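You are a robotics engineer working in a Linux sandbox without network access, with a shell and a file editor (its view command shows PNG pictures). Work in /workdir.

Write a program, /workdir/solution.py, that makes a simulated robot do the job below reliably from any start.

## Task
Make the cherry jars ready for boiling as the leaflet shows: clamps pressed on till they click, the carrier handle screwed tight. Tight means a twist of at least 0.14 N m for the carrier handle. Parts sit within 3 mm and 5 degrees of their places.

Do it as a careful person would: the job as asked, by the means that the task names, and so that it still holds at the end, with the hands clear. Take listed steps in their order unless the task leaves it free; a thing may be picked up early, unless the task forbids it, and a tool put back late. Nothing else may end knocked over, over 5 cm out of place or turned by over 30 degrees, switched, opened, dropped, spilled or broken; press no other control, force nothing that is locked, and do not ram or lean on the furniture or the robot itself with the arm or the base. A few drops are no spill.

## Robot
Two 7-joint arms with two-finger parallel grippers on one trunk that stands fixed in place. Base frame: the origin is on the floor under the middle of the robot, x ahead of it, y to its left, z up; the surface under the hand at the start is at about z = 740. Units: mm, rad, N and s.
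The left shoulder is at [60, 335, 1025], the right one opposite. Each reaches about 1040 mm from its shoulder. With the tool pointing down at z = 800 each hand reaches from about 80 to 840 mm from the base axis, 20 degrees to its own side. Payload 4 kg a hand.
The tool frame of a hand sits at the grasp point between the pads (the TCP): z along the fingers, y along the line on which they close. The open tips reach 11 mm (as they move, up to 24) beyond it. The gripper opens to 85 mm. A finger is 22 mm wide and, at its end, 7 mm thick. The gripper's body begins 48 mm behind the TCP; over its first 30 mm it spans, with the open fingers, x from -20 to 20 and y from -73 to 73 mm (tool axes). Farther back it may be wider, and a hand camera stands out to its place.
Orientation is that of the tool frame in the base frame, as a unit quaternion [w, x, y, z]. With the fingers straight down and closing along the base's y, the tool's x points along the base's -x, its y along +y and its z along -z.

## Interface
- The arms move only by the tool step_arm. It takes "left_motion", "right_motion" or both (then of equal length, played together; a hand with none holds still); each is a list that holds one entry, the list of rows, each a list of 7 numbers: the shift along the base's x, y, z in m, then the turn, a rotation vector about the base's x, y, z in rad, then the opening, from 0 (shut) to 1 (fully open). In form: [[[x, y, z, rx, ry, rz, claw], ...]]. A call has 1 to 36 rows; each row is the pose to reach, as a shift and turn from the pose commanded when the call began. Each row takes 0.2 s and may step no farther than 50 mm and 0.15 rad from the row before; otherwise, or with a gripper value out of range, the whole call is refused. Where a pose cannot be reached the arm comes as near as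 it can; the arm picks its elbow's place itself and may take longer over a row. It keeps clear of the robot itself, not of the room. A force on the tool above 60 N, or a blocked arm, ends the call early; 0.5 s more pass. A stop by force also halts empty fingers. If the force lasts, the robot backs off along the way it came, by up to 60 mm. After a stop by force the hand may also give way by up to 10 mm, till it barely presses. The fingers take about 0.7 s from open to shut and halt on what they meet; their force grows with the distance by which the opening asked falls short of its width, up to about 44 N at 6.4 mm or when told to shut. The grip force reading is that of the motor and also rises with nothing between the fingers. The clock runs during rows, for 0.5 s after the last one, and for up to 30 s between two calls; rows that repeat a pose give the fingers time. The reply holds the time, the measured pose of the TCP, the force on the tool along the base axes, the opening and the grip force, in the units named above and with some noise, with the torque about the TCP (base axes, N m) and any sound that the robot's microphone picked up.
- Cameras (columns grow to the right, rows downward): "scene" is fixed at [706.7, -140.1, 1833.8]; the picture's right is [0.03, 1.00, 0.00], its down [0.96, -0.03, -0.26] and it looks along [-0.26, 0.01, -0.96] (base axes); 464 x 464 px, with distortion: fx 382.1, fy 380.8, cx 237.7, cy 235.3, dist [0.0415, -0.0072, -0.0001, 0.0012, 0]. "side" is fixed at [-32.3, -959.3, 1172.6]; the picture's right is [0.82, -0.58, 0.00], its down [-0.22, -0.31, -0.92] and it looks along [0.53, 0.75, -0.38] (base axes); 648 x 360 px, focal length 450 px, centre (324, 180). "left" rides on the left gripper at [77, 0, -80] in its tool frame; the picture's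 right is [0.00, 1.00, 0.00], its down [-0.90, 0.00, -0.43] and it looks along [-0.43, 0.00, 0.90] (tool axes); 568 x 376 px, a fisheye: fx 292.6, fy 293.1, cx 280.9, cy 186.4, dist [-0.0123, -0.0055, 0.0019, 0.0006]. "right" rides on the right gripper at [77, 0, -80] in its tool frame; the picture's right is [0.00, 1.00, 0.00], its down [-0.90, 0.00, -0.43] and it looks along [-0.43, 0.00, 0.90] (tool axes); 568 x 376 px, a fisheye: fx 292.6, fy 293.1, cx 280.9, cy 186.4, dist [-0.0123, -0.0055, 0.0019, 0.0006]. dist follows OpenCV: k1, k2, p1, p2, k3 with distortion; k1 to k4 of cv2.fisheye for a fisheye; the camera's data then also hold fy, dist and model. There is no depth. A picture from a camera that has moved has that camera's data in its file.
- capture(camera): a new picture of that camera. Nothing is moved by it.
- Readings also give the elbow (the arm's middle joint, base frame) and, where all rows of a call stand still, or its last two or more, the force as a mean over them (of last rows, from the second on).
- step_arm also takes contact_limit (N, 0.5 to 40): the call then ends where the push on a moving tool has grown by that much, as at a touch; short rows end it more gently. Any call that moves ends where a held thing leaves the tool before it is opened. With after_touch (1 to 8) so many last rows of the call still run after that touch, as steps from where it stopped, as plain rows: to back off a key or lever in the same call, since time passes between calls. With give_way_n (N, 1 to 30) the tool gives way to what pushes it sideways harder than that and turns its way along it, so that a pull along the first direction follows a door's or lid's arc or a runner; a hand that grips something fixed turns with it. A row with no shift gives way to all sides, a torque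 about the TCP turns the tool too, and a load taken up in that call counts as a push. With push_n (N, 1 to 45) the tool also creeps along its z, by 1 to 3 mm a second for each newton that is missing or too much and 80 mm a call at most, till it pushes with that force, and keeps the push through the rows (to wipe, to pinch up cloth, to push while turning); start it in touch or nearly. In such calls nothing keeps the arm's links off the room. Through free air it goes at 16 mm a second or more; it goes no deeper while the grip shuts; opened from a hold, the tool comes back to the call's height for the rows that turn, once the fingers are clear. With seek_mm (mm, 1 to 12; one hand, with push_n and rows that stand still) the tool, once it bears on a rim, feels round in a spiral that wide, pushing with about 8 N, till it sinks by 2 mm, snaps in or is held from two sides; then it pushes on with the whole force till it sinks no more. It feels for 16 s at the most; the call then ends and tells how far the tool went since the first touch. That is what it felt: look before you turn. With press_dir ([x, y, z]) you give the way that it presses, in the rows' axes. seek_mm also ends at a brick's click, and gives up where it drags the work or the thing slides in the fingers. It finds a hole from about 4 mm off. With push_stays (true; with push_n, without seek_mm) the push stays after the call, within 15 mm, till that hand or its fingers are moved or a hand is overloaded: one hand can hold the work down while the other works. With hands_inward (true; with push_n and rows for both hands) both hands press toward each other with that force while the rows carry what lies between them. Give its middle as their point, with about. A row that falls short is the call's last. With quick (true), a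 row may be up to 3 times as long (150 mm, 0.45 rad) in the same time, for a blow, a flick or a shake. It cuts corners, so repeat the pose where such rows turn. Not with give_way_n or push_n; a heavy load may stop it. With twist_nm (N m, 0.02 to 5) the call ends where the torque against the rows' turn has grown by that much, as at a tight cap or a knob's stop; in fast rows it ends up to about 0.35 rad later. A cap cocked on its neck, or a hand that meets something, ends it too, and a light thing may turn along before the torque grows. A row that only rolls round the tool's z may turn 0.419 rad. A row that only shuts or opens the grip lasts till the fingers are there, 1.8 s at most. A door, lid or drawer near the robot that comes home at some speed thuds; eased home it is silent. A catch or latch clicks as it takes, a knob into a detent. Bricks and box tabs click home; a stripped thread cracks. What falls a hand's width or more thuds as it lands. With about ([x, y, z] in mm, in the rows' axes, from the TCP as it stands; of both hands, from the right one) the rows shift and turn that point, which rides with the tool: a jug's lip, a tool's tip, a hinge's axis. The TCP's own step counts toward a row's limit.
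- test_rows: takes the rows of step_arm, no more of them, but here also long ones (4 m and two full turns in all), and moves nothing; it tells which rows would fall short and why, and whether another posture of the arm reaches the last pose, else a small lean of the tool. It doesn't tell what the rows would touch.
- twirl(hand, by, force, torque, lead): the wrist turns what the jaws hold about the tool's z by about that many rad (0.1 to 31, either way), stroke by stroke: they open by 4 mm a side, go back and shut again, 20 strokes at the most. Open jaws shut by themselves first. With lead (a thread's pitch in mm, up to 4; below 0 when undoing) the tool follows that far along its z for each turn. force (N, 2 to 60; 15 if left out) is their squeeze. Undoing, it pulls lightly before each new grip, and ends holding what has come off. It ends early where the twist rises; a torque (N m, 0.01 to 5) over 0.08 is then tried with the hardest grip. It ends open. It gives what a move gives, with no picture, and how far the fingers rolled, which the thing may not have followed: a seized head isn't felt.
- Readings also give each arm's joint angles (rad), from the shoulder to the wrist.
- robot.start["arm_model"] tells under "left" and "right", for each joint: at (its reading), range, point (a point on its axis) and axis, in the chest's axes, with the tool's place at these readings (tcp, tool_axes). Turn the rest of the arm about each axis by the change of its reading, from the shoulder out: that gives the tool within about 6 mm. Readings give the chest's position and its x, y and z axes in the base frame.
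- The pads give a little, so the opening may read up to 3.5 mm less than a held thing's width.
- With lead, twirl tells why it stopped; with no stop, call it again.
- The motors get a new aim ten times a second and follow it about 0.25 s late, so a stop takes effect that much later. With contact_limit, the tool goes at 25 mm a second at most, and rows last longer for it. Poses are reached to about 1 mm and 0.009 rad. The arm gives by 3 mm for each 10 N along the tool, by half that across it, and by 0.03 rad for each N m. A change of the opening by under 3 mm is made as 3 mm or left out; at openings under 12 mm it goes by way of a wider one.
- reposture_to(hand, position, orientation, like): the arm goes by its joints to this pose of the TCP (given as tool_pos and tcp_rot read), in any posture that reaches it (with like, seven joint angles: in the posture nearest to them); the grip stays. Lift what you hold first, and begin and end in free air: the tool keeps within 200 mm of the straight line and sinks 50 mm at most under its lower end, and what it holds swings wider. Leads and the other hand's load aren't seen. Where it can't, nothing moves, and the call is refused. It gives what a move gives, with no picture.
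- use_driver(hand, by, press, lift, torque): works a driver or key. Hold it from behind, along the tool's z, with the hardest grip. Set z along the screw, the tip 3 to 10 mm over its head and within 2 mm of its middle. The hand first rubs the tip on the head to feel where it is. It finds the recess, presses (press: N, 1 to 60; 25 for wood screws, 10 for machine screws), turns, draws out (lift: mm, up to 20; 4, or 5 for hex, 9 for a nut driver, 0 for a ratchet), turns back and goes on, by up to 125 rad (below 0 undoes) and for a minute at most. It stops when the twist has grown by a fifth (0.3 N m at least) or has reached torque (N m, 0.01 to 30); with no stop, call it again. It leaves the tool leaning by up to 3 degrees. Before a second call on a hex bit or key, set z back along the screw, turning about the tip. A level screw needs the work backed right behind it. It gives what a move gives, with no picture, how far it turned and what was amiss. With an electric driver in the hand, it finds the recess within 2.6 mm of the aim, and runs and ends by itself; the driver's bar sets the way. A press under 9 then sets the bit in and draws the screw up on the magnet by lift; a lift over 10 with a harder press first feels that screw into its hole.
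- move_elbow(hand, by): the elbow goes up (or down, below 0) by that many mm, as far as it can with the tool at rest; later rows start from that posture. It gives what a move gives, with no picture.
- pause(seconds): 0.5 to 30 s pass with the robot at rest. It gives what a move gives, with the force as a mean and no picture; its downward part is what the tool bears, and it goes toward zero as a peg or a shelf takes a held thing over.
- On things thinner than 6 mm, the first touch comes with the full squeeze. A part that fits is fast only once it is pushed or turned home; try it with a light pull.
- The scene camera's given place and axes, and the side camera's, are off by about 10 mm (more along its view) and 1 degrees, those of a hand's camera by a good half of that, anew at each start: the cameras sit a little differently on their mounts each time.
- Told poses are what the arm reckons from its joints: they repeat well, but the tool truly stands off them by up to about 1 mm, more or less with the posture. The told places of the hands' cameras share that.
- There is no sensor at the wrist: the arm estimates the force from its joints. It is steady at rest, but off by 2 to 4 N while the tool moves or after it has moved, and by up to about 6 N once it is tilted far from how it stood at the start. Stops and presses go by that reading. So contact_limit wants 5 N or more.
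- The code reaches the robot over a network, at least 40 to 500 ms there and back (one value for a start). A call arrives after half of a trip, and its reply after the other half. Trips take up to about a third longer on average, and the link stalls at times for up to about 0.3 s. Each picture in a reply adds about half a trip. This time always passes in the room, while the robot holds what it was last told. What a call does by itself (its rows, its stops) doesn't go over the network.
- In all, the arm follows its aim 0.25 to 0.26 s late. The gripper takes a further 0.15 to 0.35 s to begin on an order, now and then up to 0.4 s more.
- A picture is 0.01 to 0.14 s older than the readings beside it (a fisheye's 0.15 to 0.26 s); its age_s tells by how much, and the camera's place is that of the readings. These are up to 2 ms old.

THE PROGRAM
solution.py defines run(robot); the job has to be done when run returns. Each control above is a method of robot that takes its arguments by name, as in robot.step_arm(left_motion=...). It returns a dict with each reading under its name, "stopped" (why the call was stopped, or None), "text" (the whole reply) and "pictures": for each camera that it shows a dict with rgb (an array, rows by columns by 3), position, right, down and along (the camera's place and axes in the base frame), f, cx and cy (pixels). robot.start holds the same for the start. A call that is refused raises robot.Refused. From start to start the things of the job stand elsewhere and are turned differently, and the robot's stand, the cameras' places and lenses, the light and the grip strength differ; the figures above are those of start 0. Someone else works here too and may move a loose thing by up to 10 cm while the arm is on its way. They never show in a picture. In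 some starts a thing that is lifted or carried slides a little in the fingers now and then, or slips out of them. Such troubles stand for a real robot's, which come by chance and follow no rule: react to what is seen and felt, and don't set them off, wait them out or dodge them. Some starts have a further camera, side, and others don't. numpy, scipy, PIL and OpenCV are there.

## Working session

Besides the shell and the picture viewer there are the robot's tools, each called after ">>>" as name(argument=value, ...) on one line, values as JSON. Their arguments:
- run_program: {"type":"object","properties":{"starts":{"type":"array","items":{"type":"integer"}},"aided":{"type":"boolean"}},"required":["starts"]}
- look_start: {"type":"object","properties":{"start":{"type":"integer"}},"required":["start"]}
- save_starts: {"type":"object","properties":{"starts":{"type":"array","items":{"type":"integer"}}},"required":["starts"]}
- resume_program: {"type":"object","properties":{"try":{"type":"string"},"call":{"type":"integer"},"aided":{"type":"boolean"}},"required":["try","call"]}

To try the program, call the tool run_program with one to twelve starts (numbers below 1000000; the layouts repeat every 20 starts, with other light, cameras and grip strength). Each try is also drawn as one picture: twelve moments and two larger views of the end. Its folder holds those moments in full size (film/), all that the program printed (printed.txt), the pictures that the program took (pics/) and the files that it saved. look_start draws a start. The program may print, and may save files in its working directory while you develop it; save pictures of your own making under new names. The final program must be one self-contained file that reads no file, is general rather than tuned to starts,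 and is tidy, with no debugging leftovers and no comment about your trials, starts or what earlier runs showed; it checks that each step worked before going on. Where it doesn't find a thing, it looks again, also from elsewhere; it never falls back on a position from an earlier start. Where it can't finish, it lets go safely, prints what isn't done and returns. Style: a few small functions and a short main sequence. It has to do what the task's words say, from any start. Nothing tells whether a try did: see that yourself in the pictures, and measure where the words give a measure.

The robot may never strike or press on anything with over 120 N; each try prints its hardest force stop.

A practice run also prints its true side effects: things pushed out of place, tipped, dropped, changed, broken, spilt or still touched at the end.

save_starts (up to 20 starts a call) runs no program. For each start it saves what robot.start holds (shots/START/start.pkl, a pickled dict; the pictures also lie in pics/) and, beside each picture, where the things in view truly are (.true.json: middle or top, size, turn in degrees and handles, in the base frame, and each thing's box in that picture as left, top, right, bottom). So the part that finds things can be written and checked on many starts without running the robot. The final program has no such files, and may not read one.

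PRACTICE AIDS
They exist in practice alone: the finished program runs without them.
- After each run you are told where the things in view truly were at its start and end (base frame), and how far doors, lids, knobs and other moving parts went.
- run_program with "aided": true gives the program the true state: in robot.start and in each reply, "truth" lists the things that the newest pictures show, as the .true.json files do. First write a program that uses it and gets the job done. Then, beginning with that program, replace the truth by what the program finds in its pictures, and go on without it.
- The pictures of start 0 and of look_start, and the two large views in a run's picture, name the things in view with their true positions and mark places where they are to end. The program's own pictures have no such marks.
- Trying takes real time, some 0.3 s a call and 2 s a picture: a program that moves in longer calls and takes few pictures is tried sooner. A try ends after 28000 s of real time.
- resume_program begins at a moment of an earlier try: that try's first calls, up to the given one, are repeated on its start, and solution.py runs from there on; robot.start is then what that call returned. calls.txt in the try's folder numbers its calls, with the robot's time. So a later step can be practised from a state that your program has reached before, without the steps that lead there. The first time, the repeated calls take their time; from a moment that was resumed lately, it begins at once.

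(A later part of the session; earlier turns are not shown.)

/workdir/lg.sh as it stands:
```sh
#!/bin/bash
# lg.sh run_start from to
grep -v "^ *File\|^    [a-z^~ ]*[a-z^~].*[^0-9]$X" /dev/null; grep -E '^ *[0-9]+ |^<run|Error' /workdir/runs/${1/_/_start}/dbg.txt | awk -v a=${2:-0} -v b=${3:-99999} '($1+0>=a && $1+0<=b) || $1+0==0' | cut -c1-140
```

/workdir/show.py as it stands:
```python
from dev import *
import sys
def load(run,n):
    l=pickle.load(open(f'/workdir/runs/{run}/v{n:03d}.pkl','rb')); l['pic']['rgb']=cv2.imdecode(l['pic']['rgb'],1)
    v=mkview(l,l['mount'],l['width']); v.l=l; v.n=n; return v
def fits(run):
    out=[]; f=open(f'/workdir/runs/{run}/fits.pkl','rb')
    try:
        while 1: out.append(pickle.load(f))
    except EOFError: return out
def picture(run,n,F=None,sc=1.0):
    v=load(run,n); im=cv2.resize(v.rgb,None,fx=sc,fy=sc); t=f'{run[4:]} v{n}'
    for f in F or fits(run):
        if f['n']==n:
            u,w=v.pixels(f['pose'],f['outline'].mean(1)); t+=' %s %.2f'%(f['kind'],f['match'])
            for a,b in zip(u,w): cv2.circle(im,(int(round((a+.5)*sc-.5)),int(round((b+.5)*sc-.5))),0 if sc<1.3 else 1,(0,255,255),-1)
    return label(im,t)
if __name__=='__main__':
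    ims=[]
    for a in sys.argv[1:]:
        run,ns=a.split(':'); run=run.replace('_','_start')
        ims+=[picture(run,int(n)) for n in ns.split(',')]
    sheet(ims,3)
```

>>> run_program(starts=[20,21,22,23,28,33])

```text
start 20: the program ran to its end; ended at 358 s after 214 calls; force stops 0; side effects: none; picture: runs/017_start20/film.png
truly, at the start (base frame, mm): jar carrier middle [454.0, -205.0, 754.0], turned 21.0 degrees; cherry jar middle [532.0, 22.0, 781.0], turned 64.0 degrees; rubber ring middle [310.0, -451.0, 763.0], turned -75.0 degrees; glass lid middle [590.0, 245.0, 745.0], turned -19.0 degrees; cherry jar middle [654.0, -105.0, 781.0], turned 173.0 degrees; rubber ring middle [333.0, -538.0, 763.0], turned -75.0 degrees; glass lid middle [631.0, 8.0, 745.0], turned -151.0 degrees; cherry jar middle [664.0, 116.0, 781.0], turned -96.0 degrees; rubber ring middle [356.0, -625.0, 763.0], turned -75.0 degrees; glass lid middle [395.0, 57.0, 745.0], turned -76.0 degrees; thermometer middle [569.0, -533.0, 798.0], turned -116.0 degrees; spring clamp middle [252.0, -136.0, 747.0], turned -115.0 degrees; spring clamp middle [319.0, 108.0, 747.0], turned -79.0 degrees; spring clamp middle [430.0, 187.0, 747.0], turned -78.0 degrees; carrier handle middle [706.0, -334.0, 754.0], turned 28.0 degrees; leaflet middle [840.0, -9.0, 873.0], turned -99.0 degrees
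truly, at the end (base frame, mm): jar carrier middle [454.0, -205.0, 754.0], turned 21.0 degrees; cherry jar middle [431.0, -145.0, 791.0], turned 118.0 degrees; rubber ring middle [429.0, -140.0, 827.0], turned -159.0 degrees; glass lid middle [517.0, -214.0, 834.0], turned -72.0 degrees; cherry jar middle [415.0, -254.0, 791.0], turned 163.0 degrees; rubber ring middle [417.0, -259.0, 827.0], turned 22.0 degrees; glass lid middle [414.0, -254.0, 834.0], turned -112.0 degrees; cherry jar middle [518.0, -215.0, 791.0], turned -63.0 degrees; rubber ring middle [519.0, -220.0, 827.0], turned 21.0 degrees; glass lid middle [430.0, -145.0, 834.0], turned -98.0 degrees; thermometer middle [569.0, -533.0, 798.0], turned -116.0 degrees; spring clamp middle [355.0, -70.0, 747.0], turned 150.0 degrees; spring clamp middle [319.0, 108.0, 747.0], turned -79.0 degrees; spring clamp middle [430.0, 187.0, 747.0], turned -78.0 degrees; carrier handle middle [706.0, -334.0, 754.0], turned 28.0 degrees
Trying again, as the carrier is not where it was.
FAILED Setback('the right hand did not get there: out of reach')

start 21: the program ran to its end; ended at 500 s after 314 calls; force stops 0; side effects: pre bow1 is still touched; picture: runs/017_start21/film.png
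truly, at the start (base frame, mm): jar carrier middle [468.0, -177.0, 754.0], turned 80.0 degrees; cherry jar middle [574.0, 240.0, 781.0], turned 124.0 degrees; rubber ring middle [341.0, -405.0, 763.0], turned -99.0 degrees; glass lid middle [407.0, 65.0, 745.0], turned -76.0 degrees; cherry jar middle [387.0, 203.0, 781.0], turned 89.0 degrees; rubber ring middle [327.0, -494.0, 763.0], turned -99.0 degrees; glass lid middle [500.0, 77.0, 745.0], turned 159.0 degrees; cherry jar middle [598.0, 45.0, 781.0], turned -71.0 degrees; rubber ring middle [313.0, -583.0, 763.0], turned -99.0 degrees; glass lid middle [474.0, 207.0, 745.0], turned -22.0 degrees; thermometer middle [589.0, -424.0, 798.0], turned -118.0 degrees; spring clamp middle [269.0, -20.0, 747.0], turned 16.0 degrees; spring clamp middle [332.0, 327.0, 747.0], turned -127.0 degrees; spring clamp middle [258.0, 232.0, 747.0], turned -119.0 degrees; carrier handle middle [504.0, -593.0, 753.0], turned 71.0 degrees; holder block middle [608.0, -389.0, 757.0], turned -118.0 degrees
truly, at the end (base frame, mm): jar carrier middle [468.0, -177.0, 754.0], turned 80.0 degrees; cherry jar middle [405.0, -166.0, 791.0], turned 12.0 degrees; rubber ring middle [492.0, -240.0, 827.0], turned 20.0 degrees; glass lid middle [490.0, -235.0, 834.0], turned -37.0 degrees; cherry jar middle [509.0, -127.0, 791.0], turned -175.0 degrees; rubber ring middle [507.0, -123.0, 827.0], turned -160.0 degrees; glass lid middle [509.0, -127.0, 834.0], turned -117.0 degrees; cherry jar middle [491.0, -236.0, 791.0], turned -96.0 degrees; rubber ring middle [403.0, -160.0, 827.0], turned -160.0 degrees; glass lid middle [405.0, -165.0, 834.0], turned 73.0 degrees; thermometer middle [589.0, -424.0, 798.0], turned -118.0 degrees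; spring clamp middle [489.0, -236.0, 878.0], turned 20.0 degrees; spring clamp middle [332.0, 327.0, 747.0], turned -127.0 degrees; spring clamp middle [258.0, 232.0, 747.0], turned -119.0 degrees; carrier handle middle [504.0, -593.0, 753.0], turned 71.0 degrees; holder block middle [608.0, -389.0, 757.0], turned -118.0 degrees
Trying again, as the jar does not go into its place.
Trying again, as the carrier is not where it was.
Trying again, as the carrier is not where it was.
Trying again, as the carrier is not where it was.
Trying again, as the carrier is not where it was.
FAILED Lost('the carrier is not where it was')

start 22: the program ran to its end; ended at 996 s after 435 calls; force stops 0; side effects: pre lid2 is still touched; pre bow3 is still touched; picture: runs/017_start22/film.png
truly, at the start (base frame, mm): jar carrier middle [468.0, -148.0, 754.0], turned -91.0 degrees; cherry jar middle [636.0, -187.0, 781.0], turned -111.0 degrees; rubber ring middle [366.0, -351.0, 763.0], turned -97.0 degrees; glass lid middle [305.0, -125.0, 745.0], turned -54.0 degrees; cherry jar middle [413.0, 25.0, 781.0], turned 104.0 degrees; rubber ring middle [354.0, -441.0, 763.0], turned -97.0 degrees; glass lid middle [568.0, 176.0, 745.0], turned 5.0 degrees; cherry jar middle [521.0, 60.0, 781.0], turned 84.0 degrees; rubber ring middle [343.0, -530.0, 763.0], turned -97.0 degrees; glass lid middle [305.0, 166.0, 745.0], turned 166.0 degrees; thermometer middle [578.0, -531.0, 798.0], turned -98.0 degrees; spring clamp middle [654.0, -31.0, 747.0], turned 169.0 degrees; spring clamp middle [407.0, 171.0, 747.0], turned 18.0 degrees; spring clamp middle [406.0, 348.0, 747.0], turned -52.0 degrees; carrier handle middle [534.0, -537.0, 754.0], turned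 -86.0 degrees; ring board middle [360.0, -441.0, 751.0], turned -97.0 degrees
truly, at the end (base frame, mm): jar carrier middle [468.0, -148.0, 754.0], turned -91.0 degrees; cherry jar middle [436.0, -203.0, 791.0], turned -68.0 degrees; rubber ring middle [435.0, -87.0, 827.0], turned -151.0 degrees; glass lid middle [438.0, -90.0, 834.0], turned 157.0 degrees; cherry jar middle [438.0, -91.0, 791.0], turned 117.0 degrees; rubber ring middle [438.0, -207.0, 827.0], turned 28.0 degrees; glass lid middle [532.0, -148.0, 834.0], turned -15.0 degrees; cherry jar middle [532.0, -148.0, 791.0], turned 140.0 degrees; rubber ring middle [534.0, -152.0, 827.0], turned 26.0 degrees; glass lid middle [436.0, -204.0, 834.0], turned -17.0 degrees; thermometer middle [578.0, -531.0, 798.0], turned -98.0 degrees; spring clamp middle [438.0, -91.0, 835.0], turned 29.0 degrees; spring clamp middle [436.0, -203.0, 836.0], turned 30.0 degrees; spring clamp middle [534.0, -149.0, 836.0], turned -150.0 degrees; carrier handle middle [534.0, -537.0, 754.0], turned -86.0 degrees; holder block middle [584.0, -491.0, 757.0], turned -98.0 degrees
Trying again, as the ring does not sit in its place.
Trying again, as the clamp did not click.
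Trying again, as the clamp did not click.
Trying again, as the clamp did not click.
Trying again, as the clamp did not click.
Trying again, as the clamp did not click.
Trying again, as the clamp did not click.
Trying again, as the clamp did not click.
FAILED Setback('the clamp did not click')

start 23: the program ran to its end; ended at 472 s after 255 calls; force stops 0; side effects: pre bow1 is still touched; picture: runs/017_start23/film.png
truly, at the start (base frame, mm): jar carrier middle [500.0, -285.0, 754.0], turned 86.0 degrees; cherry jar middle [576.0, -86.0, 781.0], turned 102.0 degrees; rubber ring middle [383.0, -488.0, 763.0], turned -94.0 degrees; glass lid middle [271.0, -45.0, 745.0], turned -30.0 degrees; cherry jar middle [500.0, 27.0, 781.0], turned 105.0 degrees; rubber ring middle [377.0, -578.0, 763.0], turned -94.0 degrees; glass lid middle [447.0, -93.0, 745.0], turned -122.0 degrees; cherry jar middle [525.0, 153.0, 781.0], turned 174.0 degrees; rubber ring middle [372.0, -668.0, 763.0], turned -94.0 degrees; glass lid middle [344.0, 162.0, 745.0], turned 1.0 degrees; thermometer middle [528.0, -600.0, 798.0], turned -71.0 degrees; spring clamp middle [281.0, -304.0, 747.0], turned 172.0 degrees; spring clamp middle [387.0, 55.0, 747.0], turned -47.0 degrees; spring clamp middle [340.0, -135.0, 747.0], turned -176.0 degrees; carrier handle middle [598.0, -435.0, 754.0], turned -118.0 degrees; leaflet middle [798.0, 20.0, 873.0], turned -90.0 degrees
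truly, at the end (base frame, mm): jar carrier middle [500.0, -285.0, 754.0], turned 86.0 degrees; cherry jar middle [529.0, -342.0, 791.0], turned -112.0 degrees; rubber ring middle [531.0, -347.0, 827.0], turned 27.0 degrees; glass lid middle [536.0, -231.0, 834.0], turned -38.0 degrees; cherry jar middle [536.0, -231.0, 791.0], turned -85.0 degrees; rubber ring middle [533.0, -227.0, 827.0], turned -154.0 degrees; glass lid middle [528.0, -342.0, 834.0], turned -100.0 degrees; cherry jar middle [437.0, -281.0, 791.0], turned 5.0 degrees; rubber ring middle [435.0, -275.0, 827.0], turned -154.0 degrees; glass lid middle [437.0, -282.0, 834.0], turned 8.0 degrees; thermometer middle [528.0, -600.0, 798.0], turned -71.0 degrees; spring clamp middle [529.0, -344.0, 877.0], turned 26.0 degrees; spring clamp middle [387.0, 55.0, 747.0], turned -47.0 degrees; spring clamp middle [340.0, -135.0, 747.0], turned -176.0 degrees; carrier handle middle [598.0, -435.0, 754.0], turned -118.0 degrees; holder block middle [515.0, -562.0, 757.0], turned -71.0 degrees
Trying again, as the clamp is not where it was.
Trying again, as the carrier is not where it was.
Trying again, as the carrier is not where it was.
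Trying again, as the carrier is not where it was.
FAILED Lost('the carrier is not where it was')

start 28: the program ran to its end; ended at 91 s after 50 calls; force stops 0; side effects: none; picture: runs/017_start28/film.png
truly, at the start (base frame, mm): jar carrier middle [727.0, -284.0, 754.0], turned 8.0 degrees; cherry jar middle [523.0, -4.0, 781.0], turned 144.0 degrees; rubber ring middle [610.0, -491.0, 763.0], turned -96.0 degrees; glass lid middle [448.0, -299.0, 745.0], turned 106.0 degrees; cherry jar middle [653.0, 43.0, 781.0], turned -143.0 degrees; rubber ring middle [600.0, -580.0, 763.0], turned -96.0 degrees; glass lid middle [465.0, -137.0, 745.0], turned 139.0 degrees; cherry jar middle [556.0, -194.0, 781.0], turned -173.0 degrees; rubber ring middle [590.0, -670.0, 763.0], turned -96.0 degrees; glass lid middle [470.0, 268.0, 745.0], turned -74.0 degrees; thermometer middle [770.0, -614.0, 798.0], turned -77.0 degrees; spring clamp middle [456.0, -411.0, 747.0], turned -72.0 degrees; spring clamp middle [569.0, -114.0, 747.0], turned -2.0 degrees; spring clamp middle [731.0, 164.0, 747.0], turned 129.0 degrees; carrier handle middle [489.0, -559.0, 753.0], turned -178.0 degrees; ring board middle [605.0, -581.0, 751.0], turned -96.0 degrees
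truly, at the end (base frame, mm): jar carrier middle [727.0, -284.0, 754.0], turned 8.0 degrees; cherry jar middle [523.0, -4.0, 781.0], turned 144.0 degrees; rubber ring middle [610.0, -491.0, 763.0], turned -96.0 degrees; glass lid middle [448.0, -299.0, 745.0], turned 106.0 degrees; cherry jar middle [653.0, 43.0, 781.0], turned -143.0 degrees; rubber ring middle [600.0, -580.0, 763.0], turned -96.0 degrees; glass lid middle [465.0, -137.0, 745.0], turned 139.0 degrees; cherry jar middle [556.0, -194.0, 781.0], turned -173.0 degrees; rubber ring middle [590.0, -670.0, 763.0], turned -96.0 degrees; glass lid middle [470.0, 268.0, 745.0], turned -74.0 degrees; thermometer middle [770.0, -614.0, 798.0], turned -77.0 degrees; spring clamp middle [456.0, -411.0, 747.0], turned -72.0 degrees; spring clamp middle [569.0, -114.0, 747.0], turned -2.0 degrees; spring clamp middle [731.0, 164.0, 747.0], turned 129.0 degrees; carrier handle middle [489.0, -559.0, 753.0], turned -178.0 degrees
Trying again, as the right hand did not get there: out of reach.
FAILED Setback('the right hand did not get there: out of reach')

start 33: the program ran to its end; ended at 462 s after 267 calls; force stops 0; side effects: pre bow1 is still touched; picture: runs/017_start33/film.png
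truly, at the start (base frame, mm): jar carrier middle [482.0, -248.0, 754.0], turned 92.0 degrees; cherry jar middle [460.0, 238.0, 781.0], turned -121.0 degrees; rubber ring middle [302.0, -331.0, 763.0], turned -97.0 degrees; glass lid middle [353.0, -39.0, 745.0], turned 146.0 degrees; cherry jar middle [582.0, 92.0, 781.0], turned -45.0 degrees; rubber ring middle [290.0, -420.0, 763.0], turned -97.0 degrees; glass lid middle [296.0, 134.0, 745.0], turned -123.0 degrees; cherry jar middle [580.0, -25.0, 781.0], turned 101.0 degrees; rubber ring middle [278.0, -509.0, 763.0], turned -97.0 degrees; glass lid middle [477.0, 32.0, 745.0], turned 31.0 degrees; thermometer middle [490.0, -534.0, 798.0], turned -91.0 degrees; spring clamp middle [225.0, -74.0, 747.0], turned -126.0 degrees; spring clamp middle [369.0, 281.0, 747.0], turned 98.0 degrees; spring clamp middle [386.0, 113.0, 747.0], turned -114.0 degrees; carrier handle middle [683.0, -360.0, 754.0], turned 178.0 degrees; holder block middle [491.0, -494.0, 757.0], turned -91.0 degrees
truly, at the end (base frame, mm): jar carrier middle [482.0, -248.0, 754.0], turned 92.0 degrees; cherry jar middle [417.0, -250.0, 791.0], turned -25.0 degrees; rubber ring middle [518.0, -307.0, 827.0], turned 32.0 degrees; glass lid middle [516.0, -302.0, 834.0], turned 107.0 degrees; cherry jar middle [512.0, -192.0, 791.0], turned 20.0 degrees; rubber ring middle [509.0, -188.0, 827.0], turned -149.0 degrees; glass lid middle [417.0, -249.0, 834.0], turned -77.0 degrees; cherry jar middle [516.0, -303.0, 791.0], turned -180.0 degrees; rubber ring middle [414.0, -246.0, 827.0], turned -148.0 degrees; glass lid middle [511.0, -192.0, 834.0], turned 155.0 degrees; thermometer middle [490.0, -534.0, 798.0], turned -91.0 degrees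; spring clamp middle [515.0, -303.0, 877.0], turned 32.0 degrees; spring clamp middle [369.0, 281.0, 747.0], turned 98.0 degrees; spring clamp middle [386.0, 113.0, 747.0], turned -114.0 degrees; carrier handle middle [683.0, -360.0, 754.0], turned 178.0 degrees; holder block middle [491.0, -494.0, 757.0], turned -91.0 degrees
Trying again, as the carrier is not where it was.
Trying again, as the carrier is not where it was.
Trying again, as the carrier is not where it was.
Trying again, as the carrier is not where it was.
FAILED Lost('the carrier is not where it was')
```

```bash
cd /workdir; echo == 28; ./lg.sh 017_28 | tail -22 | cut -c1-600; grep short runs/017_start28/dbg.txt | cut -c1-700; echo == 20; ./lg.sh 017_20 320 | cut -c1-200;  grep short runs/017_start20/dbg.txt | cut -c1-700
```

```text
== 28
  85    carrier (723.4 -285.9 740.0 y8 t0) 1.41
  85    ring (611.9 -493.5 762.0 y175 t0) 1.18
  85    ring (602.1 -582.8 762.0 y177 t0) 1.09
  85    jar (524.7 -5.9 740.0 y12 t0) 1.06
  85    clamp (567.9 -95.8 747.0 y-3 t90) 0.84
  85    clamp (470.4 -408.0 747.0 y-72 t90) 0.79
  85    clamp (717.7 148.9 747.0 y128 t90) 0.77
  85    jar (557.5 -197.2 740.0 y8 t0) 0.73
  85    ring (592.4 -673.7 762.0 y173 t0) 0.70
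  85    jar (655.8 40.6 740.0 y0 t0) 0.63
  85    handle (467.9 -501.4 748.8 y107 t86) 0.46
  85    block (469.6 -562.7 740.0 y107 t0) 0.20
  85 calibrate
  89 SETBACK the right hand did not get there: out of reach
  89    short right (757.4 -170.8 874.9 y130 t30) (491.2 -27.6 983.7 y97 t3) ang47 [175. -55.  95.  78.  54.  90.  24.] [672. -32.  67. 273.
  89 let_go
  90 SETBACK the right hand did not get there: out of reach
  90    short right (491.1 -27.6 1033.8 y97 t3) (492.1 -28.6 996.4 y97 t3) ang0 [175. -53.  96.  76.  52.  90.  26.] [610.   3.  80. 244.] [
  90 Traceback (most recent call last):
<run_path>.Setback: the right hand did not get there: out of reach
<run_path>.Setback: the right hand did not get there: out of reach
  90 cpu 20.80352694
  89    short right (757.4 -170.8 874.9 y130 t30) (491.2 -27.6 983.7 y97 t3) ang47 [175. -55.  95.  78.  54.  90.  24.] [672. -32.  67. 273.] ['right hand out of reach, approached as far as the arm can: row 3 (row 3: joint 1 at its end (1 is at the shoulder); short by 9.0 mm and 0.035 rad)', "right joints allow a turn about the tool's z of: [3.491, -2.618]"]
  90    short right (491.1 -27.6 1033.8 y97 t3) (492.1 -28.6 996.4 y97 t3) ang0 [175. -53.  96.  76.  52.  90.  26.] [610.   3.  80. 244.] ['right hand out of reach, approached as far as the arm can: row 1 (row 1: joint 1 at its end (1 is at the shoulder); short by 12.0 mm and 0.0 rad)', "right joints allow a turn about the tool's z of: [3.491, -2.618]"]
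== 20
   0 survey  
 321 take right clamp(346.4 -85.8 747.0 y150 t90)  
 331   v60 look clamp (346.4 -84.8 747.0 y149 t90) m0.51 d [0.2 0.9 0. ] [ 0.   0.  -0.7]
 333   v61 look clamp (346.4 -84.6 747.0 y150 t90) m0.49 d [-0.1  0.3  0. ] [0.  0.  0.5]
 337   -> True (370.8 -43.7 766.3 y60 t45) w22.0
 337 set_down right seat(430.4 -144.1 818.0 y-159 t0)
 342   v62 look carrier (452.9 -204.2 740.0 y21 t0) m0.01 d [-0.4  0.1  0. ] [ 0.   0.  -0.3]
 342 SETBACK the carrier is not where it was
 342 let_go
 342 set_down right seat(346.4 -84.6 747.0 y150 t90)
 348   v63 set_down clamp (347.6 -83.0 791.9 y150 t83) m0.25 d [-1.2  0.1 -0.1] [-0.   7.1  0. ]
 353   -> None (370.1 -42.9 764.7 y60 t52) w22.0
 356 find_again clamp(346.4 -84.6 747.0 y150 t90)
 358 SETBACK the right hand did not get there: out of reach
 358    short right (346.4 -84.6 917.0 y-0 t0) (371.0 -43.0 912.2 y60 t52) ang78 [ 57.  62.  22.  52.  -2. 118.  23.] [431.   0.  51. 139.] 
 358 Traceback (most recent call last):
<run_path>.Lost: the carrier is not where it was
<run_path>.Setback: the right hand did not get there: out of reach
 358 cpu 24.440357047
 358    short right (346.4 -84.6 917.0 y-0 t0) (371.0 -43.0 912.2 y60 t52) ang78 [ 57.  62.  22.  52.  -2. 118.  23.] [431.   0.  51. 139.] ['right hand out of reach, approached as far as the arm can: row 3 (row 3: joint 6 at its end (1 is at the shoulder); short by 12.0 mm and 0.0 rad)', "right joints allow a turn about the tool's z of: [3.491, -2.793]"]
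```

```bash
cd /workdir; echo == 22; ./lg.sh 017_22 150 | grep -n "" | sed -n '1,400p' | grep -A14 -B8 "ring does not" | cut -d: -f2- | cut -c1-140; ./lg.sh 017_22 380 560 | cut -c1-170
```

```text
== 22
 198   -> True (306.7 -433.1 777.6 y-8 t12) w9.9
 198 set_down right seat(436.6 -202.2 826.0 y-61 t0)
 204   v35 look carrier (469.4 -148.5 740.0 y30 t0) m0.15 d [ 0.5 -1.1  0. ] [0.  0.  1.2]
 204   v35 set_down ring (437.3 -201.4 855.4 y-61 t1) m0.58 d [-0.1  0.2 -1.2] [ 0.   1.1 -0.1]
 208    ! right (458.2 -237.7 841.0 y120 t13) w9.9 [0. 0. 1.] stopped in row 7 (right hand): the force on the tool changed by as muc
 208   -> None (458.2 -237.7 841.0 y120 t13) w9.9
 212   v36 look carrier (468.1 -148.3 740.0 y30 t0) m0.32 d [-1.3  0.2  0. ] [ 0.   0.  -0.7]
 212   v36 check ring (438.2 -204.3 829.6 y-60 t6) m0.75 d [1.7 1.2 3.6] [-3.4  5.   0.3]
 212 SETBACK the ring does not sit in its place
 212 let_go
 216 find_again ring(438.2 -204.3 829.6 y-60 t6)
 221   v37 look ring (437.6 -203.6 829.6 y-59 t6) m0.74 d [-0.6  0.7 -0. ] [-0.  -0.   1.1]
 221 fit ring(437.6 -203.6 829.6 y-59 t6) seat(436.4 -203.4 826.0 y-60 t0)
 221 take right ring(437.6 -203.6 829.6 y-59 t6)  
 228   v38 look ring (438.1 -203.8 829.6 y-59 t6) m0.79 d [ 0.5 -0.2 -0. ] [-0.  -0.  -0.1]
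 230   v39 look ring (438.3 -203.7 829.6 y-59 t6) m0.78 d [0.2 0.1 0. ] [-0. -0.  0.]
 235   -> True (461.5 -240.1 841.8 y121 t6) w9.9
 235 set_down right seat(436.4 -203.4 826.0 y-60 t0)
 239   v40 look carrier (468.3 -147.3 740.0 y29 t0) m0.59 d [ 0.2  1.  -0. ] [ 0.   0.  -0.6]
 239   v40 set_down ring (435.2 -203.1 854.1 y-59 t1) m0.61 d [-0.3 -0.3 -0.4] [-0.2  0.7 -0.5]
 243    ! right (456.7 -238.5 843.0 y119 t1) w9.9 [-1.  0. -0.] stopped in row 6 (right hand): the force on the tool changed by as muc
 243   -> None (456.7 -238.5 843.0 y119 t1) w9.9
 246   v41 look carrier (468.4 -147.3 740.0 y29 t0) m0.69 d [ 0.1 -0.   0. ] [0. 0. 0.]
   0 survey  
 384   -> True (563.9 175.1 763.2 y15 t12) w57.2
 384 set_down right seat(532.6 -147.9 828.0 y-1 t0)
 388   v60 look carrier (468.4 -148.0 740.0 y29 t0) m0.51 d [-0.2 -0.5  0. ] [ 0.   0.  -0.1]
 388   v60 set_down lid (533.9 -148.1 854.2 y-0 t0) m0.55 d [ 1.  -0.  -0.6] [ 0.1  0.4 -0.5]
 392    ! right (528.3 -148.6 851.5 y-2 t12) w57.2 [0. 2. 1.] stopped in row 6 (right hand): the force on the tool changed by as muc
 392   -> None (528.3 -148.6 851.5 y-2 t12) w57.2
 395   v61 look carrier (468.4 -147.8 740.0 y29 t0) m0.70 d [0.  0.2 0. ] [0.  0.  0.1]
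 395   v61 check lid (532.7 -148.4 828.0 y29 t0) m0.71 d [ 0.1 -0.3  0. ] [0. 0. 0.]
 395 fit clamp(650.0 -48.1 747.0 y169 t90) seat(436.9 -91.4 818.0 y29 t0)
 395 take left clamp(650.0 -48.1 747.0 y169 t90)  
 406   v62 look clamp (650.0 -50.5 747.0 y169 t90) m0.55 d [-0.1 -2.4  0. ] [-0.  -0.   0.3]
 408   v63 look clamp (649.0 -50.3 747.0 y168 t90) m0.56 d [-0.7  0.2  0. ] [-0.   0.  -0.5]
 414   -> True (658.7 -4.2 766.5 y-102 t45) w22.0
 414 set_down left seat(624.4 -65.0 740.0 y0 t0)
 423   v64 set_down clamp (625.3 -66.2 764.6 y0 t1) m0.37 d [-0.9  0.4  0.9] [-0.4 -0.2  0.1]
 427   -> None (624.6 -44.7 786.8 y90 t45) w22.0
 431 take right clamp(624.4 -65.0 740.0 y0 t0)  
 444   v65 look clamp (623.4 -63.8 740.0 y1 t0) m0.39 d [-1.1  1.2  0. ] [0.  0.  0.6]
 446   v66 look clamp (624.4 -63.9 740.0 y0 t0) m0.46 d [ 1.  -0.1  0. ] [ 0.   0.  -0.2]
 451   -> True (624.2 -63.8 789.0 y91 t0) w22.0
 451 set_down right seat(436.9 -91.4 818.0 y29 t0)
 454   v67 look carrier (468.5 -147.2 740.0 y29 t0) m0.58 d [0.1 0.6 0. ] [ 0.   0.  -0.1]
 454   v67 set_down clamp (436.8 -91.7 859.8 y29 t0) m0.30 d [-0.3 -0.3  0.4] [ 0.1 -0.3 -0.2]
 460   -> None (437.6 -90.4 866.8 y119 t0) w22.0
 460 press_home
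 464    ! right (438.2 -90.9 865.2 y119 t0) w22.0 [-4. -4. 31.] None heard: snap
 468    short right (438.2 -91.0 915.2 y119 t0) (437.5 -90.9 897.6 y119 t0) ang1 [ 25.  28. -10.  99.   6.  53.  81.] [491.  -0.  55. 266.] 
 468   v68 look carrier (468.8 -147.6 740.0 y29 t0) m0.75 d [ 0.2 -0.4  0. ] [0.  0.  0.1]
 468   v68 check clamp (437.9 -90.7 818.0 y29 t0) m0.39 d [0.8 0.1 0. ] [0. 0. 0.]
 468 fit clamp(405.4 185.2 747.0 y17 t90) seat(436.4 -202.3 818.0 y29 t0)
 468 take right clamp(405.4 185.2 747.0 y17 t90)  
 473   v69 look clamp (402.4 188.6 747.0 y18 t90) m0.50 d [-2.6  3.5  0. ] [-0.  -0.   1.3]
 475   v70 look clamp (401.9 188.4 747.0 y18 t90) m0.52 d [-0.4 -0.2  0. ] [0.  0.  0.1]
 480   -> True (416.3 143.6 766.3 y109 t45) w22.0
 480 set_down right seat(436.4 -202.3 818.0 y29 t0)
 488   v71 look carrier (467.1 -147.3 740.0 y29 t0) m0.24 d [-1.6  0.3 -0. ] [ 0.   0.  -0.4]
 488   v71 set_down clamp (436.6 -203.8 859.3 y29 t1) m0.38 d [ 0.7 -0.3  0.2] [-0.1 -1.3 -0.1]
 493   -> None (426.2 -184.8 866.1 y118 t44) w22.0
 493 press_home
 497 SETBACK the clamp did not click
 497 let_go
 497 set_down right seat(401.9 188.4 747.0 y18 t90)
 503    short right (416.5 143.1 816.1 y108 t45) (416.0 142.3 803.2 y108 t46) ang1 [ 13.  57. -31.  95. -42.  29. 116.] [502.  70.  47. 311.
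 503   v72 set_down clamp (401.5 186.4 785.0 y18 t90) m0.46 d [-0.1 -0.2 -1.5] [-0.2 -0.9  0.1]
 510    ! right (417.0 144.7 765.9 y108 t46) w22.0 [ 3.  0. -1.] stopped in row 16 (right hand): the force on the tool changed by as mu
 510   -> None (417.0 144.7 765.9 y108 t46) w22.0
 513 find_again clamp(401.9 188.4 747.0 y18 t90)
 525   v73 look clamp (404.0 187.2 747.0 y17 t90) m0.55 d [ 1.7 -1.4  0. ] [-0.   0.  -1.3]
 525 fit clamp(404.0 187.2 747.0 y17 t90) seat(434.4 -201.8 818.0 y29 t0)
 525 take right clamp(404.0 187.2 747.0 y17 t90)  
 537   v74 look clamp (403.4 189.3 747.0 y17 t90) m0.54 d [-0.4  2.1  0. ] [ 0.  -0.   0.7]
 539   v75 look clamp (403.3 189.3 747.0 y18 t90) m0.55 d [-0.   0.1  0. ] [0.  0.  0.4]
 544   -> True (417.7 143.6 766.2 y108 t45) w22.0
 544 set_down right seat(434.4 -201.8 818.0 y29 t0)
 549   v76 look carrier (467.8 -147.6 740.0 y29 t0) m0.25 d [ 0.6 -0.3 -0. ] [0.  0.  0.4]
 549   v76 set_down clamp (433.8 -203.0 859.6 y29 t1) m0.39 d [ 0.8 -0.1  0.5] [ 0.2 -0.9 -0.3]
 555    ! right (426.5 -185.4 866.6 y119 t44) w22.0 [-2.  0.  2.] stopped in row 12 (right hand): the force on the tool changed by as mu
 555   -> None (426.5 -185.4 866.6 y119 t44) w22.0
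 555 press_home
 558 SETBACK the clamp did not click
 558 let_go
 558 set_down right seat(403.3 189.3 747.0 y18 t90)
<run_path>.Setback: the clamp did not click
```

```bash
cd /workdir; ./lg.sh 017_22 560 | grep -v "look\|find_again\|let_go\|^ *[0-9]* fit\| take " | cut -c1-120 | head -70; python show.py 017_22:71,76,67 017_20:62,63 017_21:63
```

```text
   0 survey  
 564    short right (417.7 143.9 816.1 y108 t45) (418.0 143.5 802.7 y108 t46) ang1 [ 16.  56. -26.  95. -50.  31. 121.] 
 564   v77 set_down clamp (403.9 188.0 784.8 y18 t90) m0.45 d [ 0.  -0.1 -1.5] [-0.2 -0.5 -0.1]
 571   -> None (417.4 145.1 765.8 y108 t46) w22.0
 604   -> True (417.6 144.2 766.4 y107 t45) w22.0
 604 set_down right seat(435.4 -202.3 818.0 y29 t0)
 609   v81 set_down clamp (435.9 -203.3 860.0 y30 t2) m0.43 d [ 1.3 -0.1  0.6] [ 0.1 -1.9 -0.6]
 615    ! right (426.4 -187.3 866.8 y119 t43) w22.0 [-1.  1.  2.] stopped in row 13 (right hand): the force on the tool 
 615   -> None (426.4 -187.3 866.8 y119 t43) w22.0
 615 press_home
 619 SETBACK the clamp did not click
 619 set_down right seat(403.2 189.7 747.0 y18 t90)
 625    short right (417.5 144.3 816.1 y108 t45) (417.2 143.9 802.3 y107 t46) ang1 [ 15.  56. -28.  96. -49.  30. 122.] 
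 625   v82 set_down clamp (403.7 188.1 784.2 y17 t90) m0.45 d [-0.3  0.1 -1.7] [-0.4 -1.1 -0.3]
 631   -> None (417.2 146.1 765.9 y107 t46) w22.0
 665   -> True (418.1 145.7 766.0 y107 t45) w22.0
 665 set_down right seat(435.6 -203.4 818.0 y30 t0)
 670   v86 set_down clamp (435.5 -204.3 860.2 y30 t2) m0.37 d [ 0.8 -0.2 -0.1] [-0.1 -1.3 -0.4]
 675   -> None (426.3 -187.5 866.1 y120 t44) w22.0
 675 press_home
 679    ! right (426.6 -186.8 863.9 y120 t45) w22.0 [-4.  1. 36.] None heard: snap
 682    ! right (426.6 -186.5 864.7 y119 t45) w39.2 [-1.  0.  2.] None heard: pop
 683    short right (426.6 -186.7 914.1 y120 t45) (426.2 -188.2 901.4 y120 t44) ang1 [ 72.  35.  29. 111.  32.  55.  52.
 683   v87 check clamp (435.8 -203.4 818.0 y30 t0) m0.60 d [ 0.1 -0.1  0. ] [0.  0.  0.4]
 701   -> True (402.4 333.2 768.2 y-53 t20) w14.1
 701 set_down left seat(447.4 200.8 747.0 y30 t90)
 707   v90 set_down clamp (447.1 199.8 770.3 y29 t90) m0.43 d [-1.2  0.4  1.3] [-0.3  0.8  0.8]
 711   -> None (470.3 179.9 768.3 y31 t21) w14.1
 736   -> True (470.8 160.2 766.6 y121 t45) w22.0
 736 set_down right seat(531.4 -148.1 818.0 y30 t0)
 742   v93 set_down clamp (530.7 -149.7 859.5 y30 t2) m0.35 d [ 0.9 -0.1  0.3] [ 0.2 -1.8 -0.5]
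 748   -> None (522.3 -131.7 865.9 y119 t44) w22.0
 748 press_home
 751 SETBACK the clamp did not click
 751 set_down right seat(446.4 201.0 747.0 y31 t90)
 758    short right (470.9 160.1 816.1 y121 t45) (470.4 159.7 800.1 y121 t46) ang1 [ 14.  67. -35.  69. -19.  51. 105.] 
 758   v94 set_down clamp (446.2 199.4 782.1 y31 t90) m0.45 d [-0.2 -0.1 -1.5] [ 0.1 -0.8 -0.2]
 765   -> None (470.6 161.0 766.0 y121 t46) w22.0
 799   -> True (471.4 159.9 766.4 y120 t45) w22.0
 799 set_down right seat(531.6 -148.5 818.0 y29 t0)
 804   v98 set_down clamp (531.9 -150.0 858.9 y29 t2) m0.39 d [1.6 0.1 0.7] [-0.  -1.9 -0.6]
 810   -> None (523.4 -132.5 867.0 y118 t44) w22.0
 810 press_home
 813 SETBACK the clamp did not click
 813 set_down right seat(447.0 200.9 747.0 y31 t90)
 819    short right (471.4 160.0 816.1 y121 t45) (470.0 159.8 798.6 y122 t46) ang1 [ 19.  64. -23.  70. -33.  54. 113.] 
 819   v99 set_down clamp (445.8 199.7 780.4 y31 t90) m0.45 d [-0.2 -0.1 -1.3] [-0.2 -1.1 -0.4]
 825    ! right (471.8 161.0 765.9 y120 t46) w22.0 [ 1.  0. -0.] stopped in row 16 (right hand): the force on the tool c
 825   -> None (471.8 161.0 765.9 y120 t46) w22.0
 858   -> True (472.0 160.3 766.4 y121 t45) w22.0
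 858 set_down right seat(532.6 -148.7 818.0 y29 t0)
 863   v103 set_down clamp (532.3 -149.3 860.0 y29 t0) m0.31 d [-0.4 -0.4  0.5] [ 0.  -0.1  0.7]
 869   -> None (524.0 -130.6 865.5 y119 t45) w22.0
 869 press_home
 872 SETBACK the clamp did not click
 872 set_down right seat(447.9 201.3 747.0 y31 t90)
 879    short right (472.1 160.3 816.1 y121 t45) (470.8 159.7 798.0 y121 t46) ang1 [ 17.  65. -27.  70. -28.  52. 111.] 
 879   v104 set_down clamp (447.0 199.7 780.3 y31 t89) m0.49 d [-0.5 -0.1 -1.5] [-0.2 -0.3 -0.2]
 885    ! right (471.9 161.7 766.3 y121 t45) w22.0 [ 2. -1. -1.] stopped in row 16 (right hand): the force on the tool c
 885   -> None (471.9 161.7 766.3 y121 t45) w22.0
 919   -> True (473.2 160.7 766.9 y121 t45) w22.0
 919 set_down right seat(532.6 -148.4 818.0 y29 t0)
 924   v108 set_down clamp (533.0 -150.2 858.9 y29 t1) m0.39 d [ 0.5 -0.1  1.2] [-0.1 -1.3  0.2]
 929   -> None (523.2 -131.5 866.8 y119 t44) w22.0
 929 press_home
 933 SETBACK the clamp did not click
 933 set_down right seat(448.7 201.9 747.0 y30 t90)
 939    short right (472.7 160.8 816.1 y120 t45) (471.3 160.4 799.0 y121 t46) ang1 [ 17.  65. -26.  70. -29.  53. 110.] 
 939   v109 set_down clamp (447.7 200.5 780.8 y31 t89) m0.47 d [-0.7 -0.2 -1.2] [-0.5 -0.4 -0.2]
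 945   -> None (472.4 162.4 766.5 y120 t45) w22.0
```

View /workdir/v/a.png

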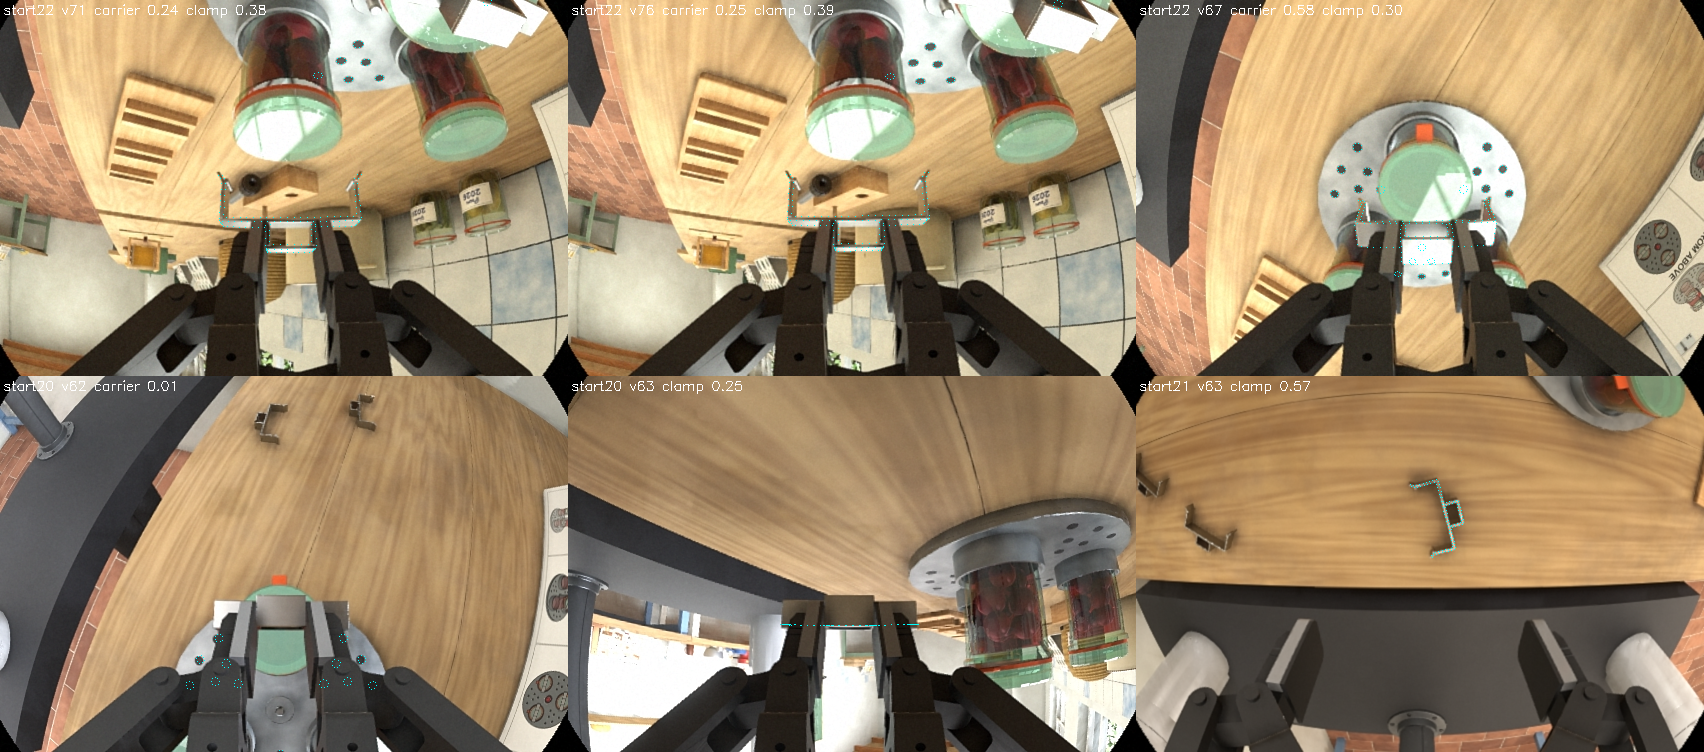

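```bash
cd /workdir; cat > /tmp/a.py <<'E'
import pickle,numpy as np,glob
np.set_printoptions(precision=2,suppress=True,linewidth=160)
s=pickle.load(open('shots/0/start.pkl','rb'))
m=s['arm_model']['right']
print(m.keys() if isinstance(m,dict) else type(m))
for k,v in m.items():
    if isinstance(v,list) and isinstance(v[0],dict):
        for j in v: print(np.degrees(j['at']).round(),np.degrees(j['range']).round(),np.round(j['point']),np.round(j['axis'],2))
    else: print(k,v)
for i in range(20):
    s=pickle.load(open(f'shots/{i}/start.pkl','rb'))
    print(i,np.degrees(s['right_joint angles']).round(),np.round(s['right_tool_pos']),np.degrees(s['left_joint angles']).round())
E
python /tmp/a.py; head -60 runs/017_start28/calls.txt | cut -c1-110
```

```text
dict_keys(['at', 'range', 'point', 'axis', 'slides', 'tcp', 'tool_axes'])
at [-0.30648, 0.48764, -0.9149, 1.37008, 0.38153, 1.46608, 2.55062]
range [[-3.05433, 3.05433], [-2.19911, 2.19911], [-3.05433, 3.05433], [0.03491, 2.53073], [-3.05433, 3.05433], [-2.04204, 2.04204], [-3.05433, 3.05433]]
point [[60.0, -330.0, -128.4], [58.4, -335.1, 0.0], [150.4, -370.9, 185.9], [241.3, -395.6, 374.1], [410.5, -275.3, 354.8], [498.0, -216.6, 343.8], [497.9, -216.2, 176.3]]
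axis [[0.0, 0.0, 1.0], [0.3016, 0.9534, 0.0], [-0.4467, 0.1413, -0.8835], [-0.4836, 0.7926, 0.3713], [-0.8267, -0.553, 0.1039], [-0.5559, 0.8312, 0.0011], [0.0001, -0.0013, 1.0]]
slides [False, False, False, False, False, False, False]
tcp [497.9, -216.0, 34.3]
tool_axes [[-1.0, 0.0014, 0.0001], [0.0014, 1.0, 0.0013], [-0.0001, 0.0013, -1.0]]
0 [-18.  28. -52.  78.  22.  84. 146.] [ 498. -216. 1059.] [ -5.  31. -40.  80.  20.  76. 144.]
1 [ -3.  18. -40.  81.  12.  85. 143.] [ 434. -150. 1091.] [-33.  21. -57.  84.  18.  84. 156.]
2 [-14.  33. -51.  85.  26.  74. 140.] [ 508. -193.  984.] [-12.  24. -35.  90.  14.  71. 155.]
3 [-53.  33. -90.  88.  33.  92. 144.] [ 436. -325. 1086.] [ 14.  21. -25.  76.   9.  85. 141.]
4 [-15.  15. -47.  87.  11.  82. 147.] [ 420. -189. 1081.] [ -0.  16. -33.  85.   9.  81. 147.]
5 [-49.  35. -89.  90.  35.  89. 140.] [ 446. -311. 1062.] [ 17.  23. -22.  80.   8.  79. 141.]
6 [-13.  32. -51.  80.  25.  79. 141.] [ 510. -187. 1018.] [-21.  37. -68.  81.  34.  84. 135.]
7 [-36.  34. -80.  80.  33.  93. 140.] [ 474. -265. 1089.] [  3.  31. -32.  77.  16.  76. 145.]
8 [  30.   28.   67.   81.  -25.   88. -145.] [ 501. -414. 1069.] [ 25.  19. -25.  85.   8.  78. 129.]
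9 [-43.  40. -86.  94.  40.  85. 134.] [ 461. -288. 1016.] [ -8.  27. -41.  77.  17.  83. 149.]
10 [-31.  33. -70.  87.  31.  81. 140.] [ 482. -251. 1027.] [-12.  27. -41.  86.  18.  74. 149.]
11 [-13.  32. -50.  82.  25.  78. 142.] [ 510. -190. 1010.] [ -4.  33. -43.  78.  22.  78. 142.]
12 [-31.  39. -62.  81.  35.  80. 149.] [ 545. -310.  994.] [ -1.  32. -39.  77.  20.  78. 142.]
13 [-30.  33. -69.  86.  31.  82. 140.] [ 485. -245. 1030.] [  4.  31. -30.  76.  15.  77. 146.]
14 [  2.  33. -34.  79.  18.  74. 143.] [ 524. -141.  985.] [-19.  24. -41.  92.  16.  70. 155.]
15 [-31.  38. -57.  83.  32.  77. 152.] [ 540. -318.  984.] [ -4.  35. -46.  76.  24.  80. 139.]
16 [-21.  32. -56.  87.  27.  75. 142.] [ 496. -221.  996.] [-23.  39. -70.  84.  37.  82. 132.]
17 [-33.  36. -77.  86.  36.  85. 136.] [ 481. -252. 1034.] [  6.  30. -28.  74.  14.  79. 147.]
18 [-29.  30. -67.  81.  28.  86. 143.] [ 485. -245. 1063.] [ -8.  23. -33.  81.  12.  80. 155.]
19 [-28.  35. -66.  90.  32.  76. 138.] [ 487. -241.  994.] [  8.  34. -32.  69.  17.  82. 142.]
1 2.0 s move_elbow
2 5.9 s step_arm
3 9.7 s step_arm
4 9.7 s capture
5 9.9 s capture
6 13.1 s step_arm
7 13.1 s capture
8 16.6 s step_arm
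9 16.6 s capture
10 21.3 s step_arm
11 23.6 s step_arm
12 23.7 s capture
13 23.8 s capture
14 27.3 s move_elbow
15 29.6 s step_arm
16 29.7 s capture
17 33.0 s step_arm
18 33.1 s capture
19 36.8 s step_arm
20 36.8 s capture
21 39.5 s move_elbow
22 42.1 s step_arm
23 42.2 s capture
24 44.6 s move_elbow
25 48.7 s step_arm
26 50.7 s step_arm
27 50.7 s capture
28 53.6 s step_arm
29 53.7 s capture
30 57.0 s step_arm
31 57.1 s capture
32 61.2 s step_arm
33 62.8 s move_elbow
34 64.8 s step_arm
35 64.8 s capture
36 68.2 s move_elbow
37 70.6 s step_arm
38 70.7 s capture
39 73.1 s move_elbow
40 75.5 s step_arm
41 75.5 s capture
42 79.2 s step_arm
43 79.2 s capture
44 82.1 s move_elbow
45 84.7 s step_arm
46 84.8 s capture
47 87.4 s move_elbow
48 88.7 s step_arm
49 89.8 s step_arm
50 90.5 s step_arm
```

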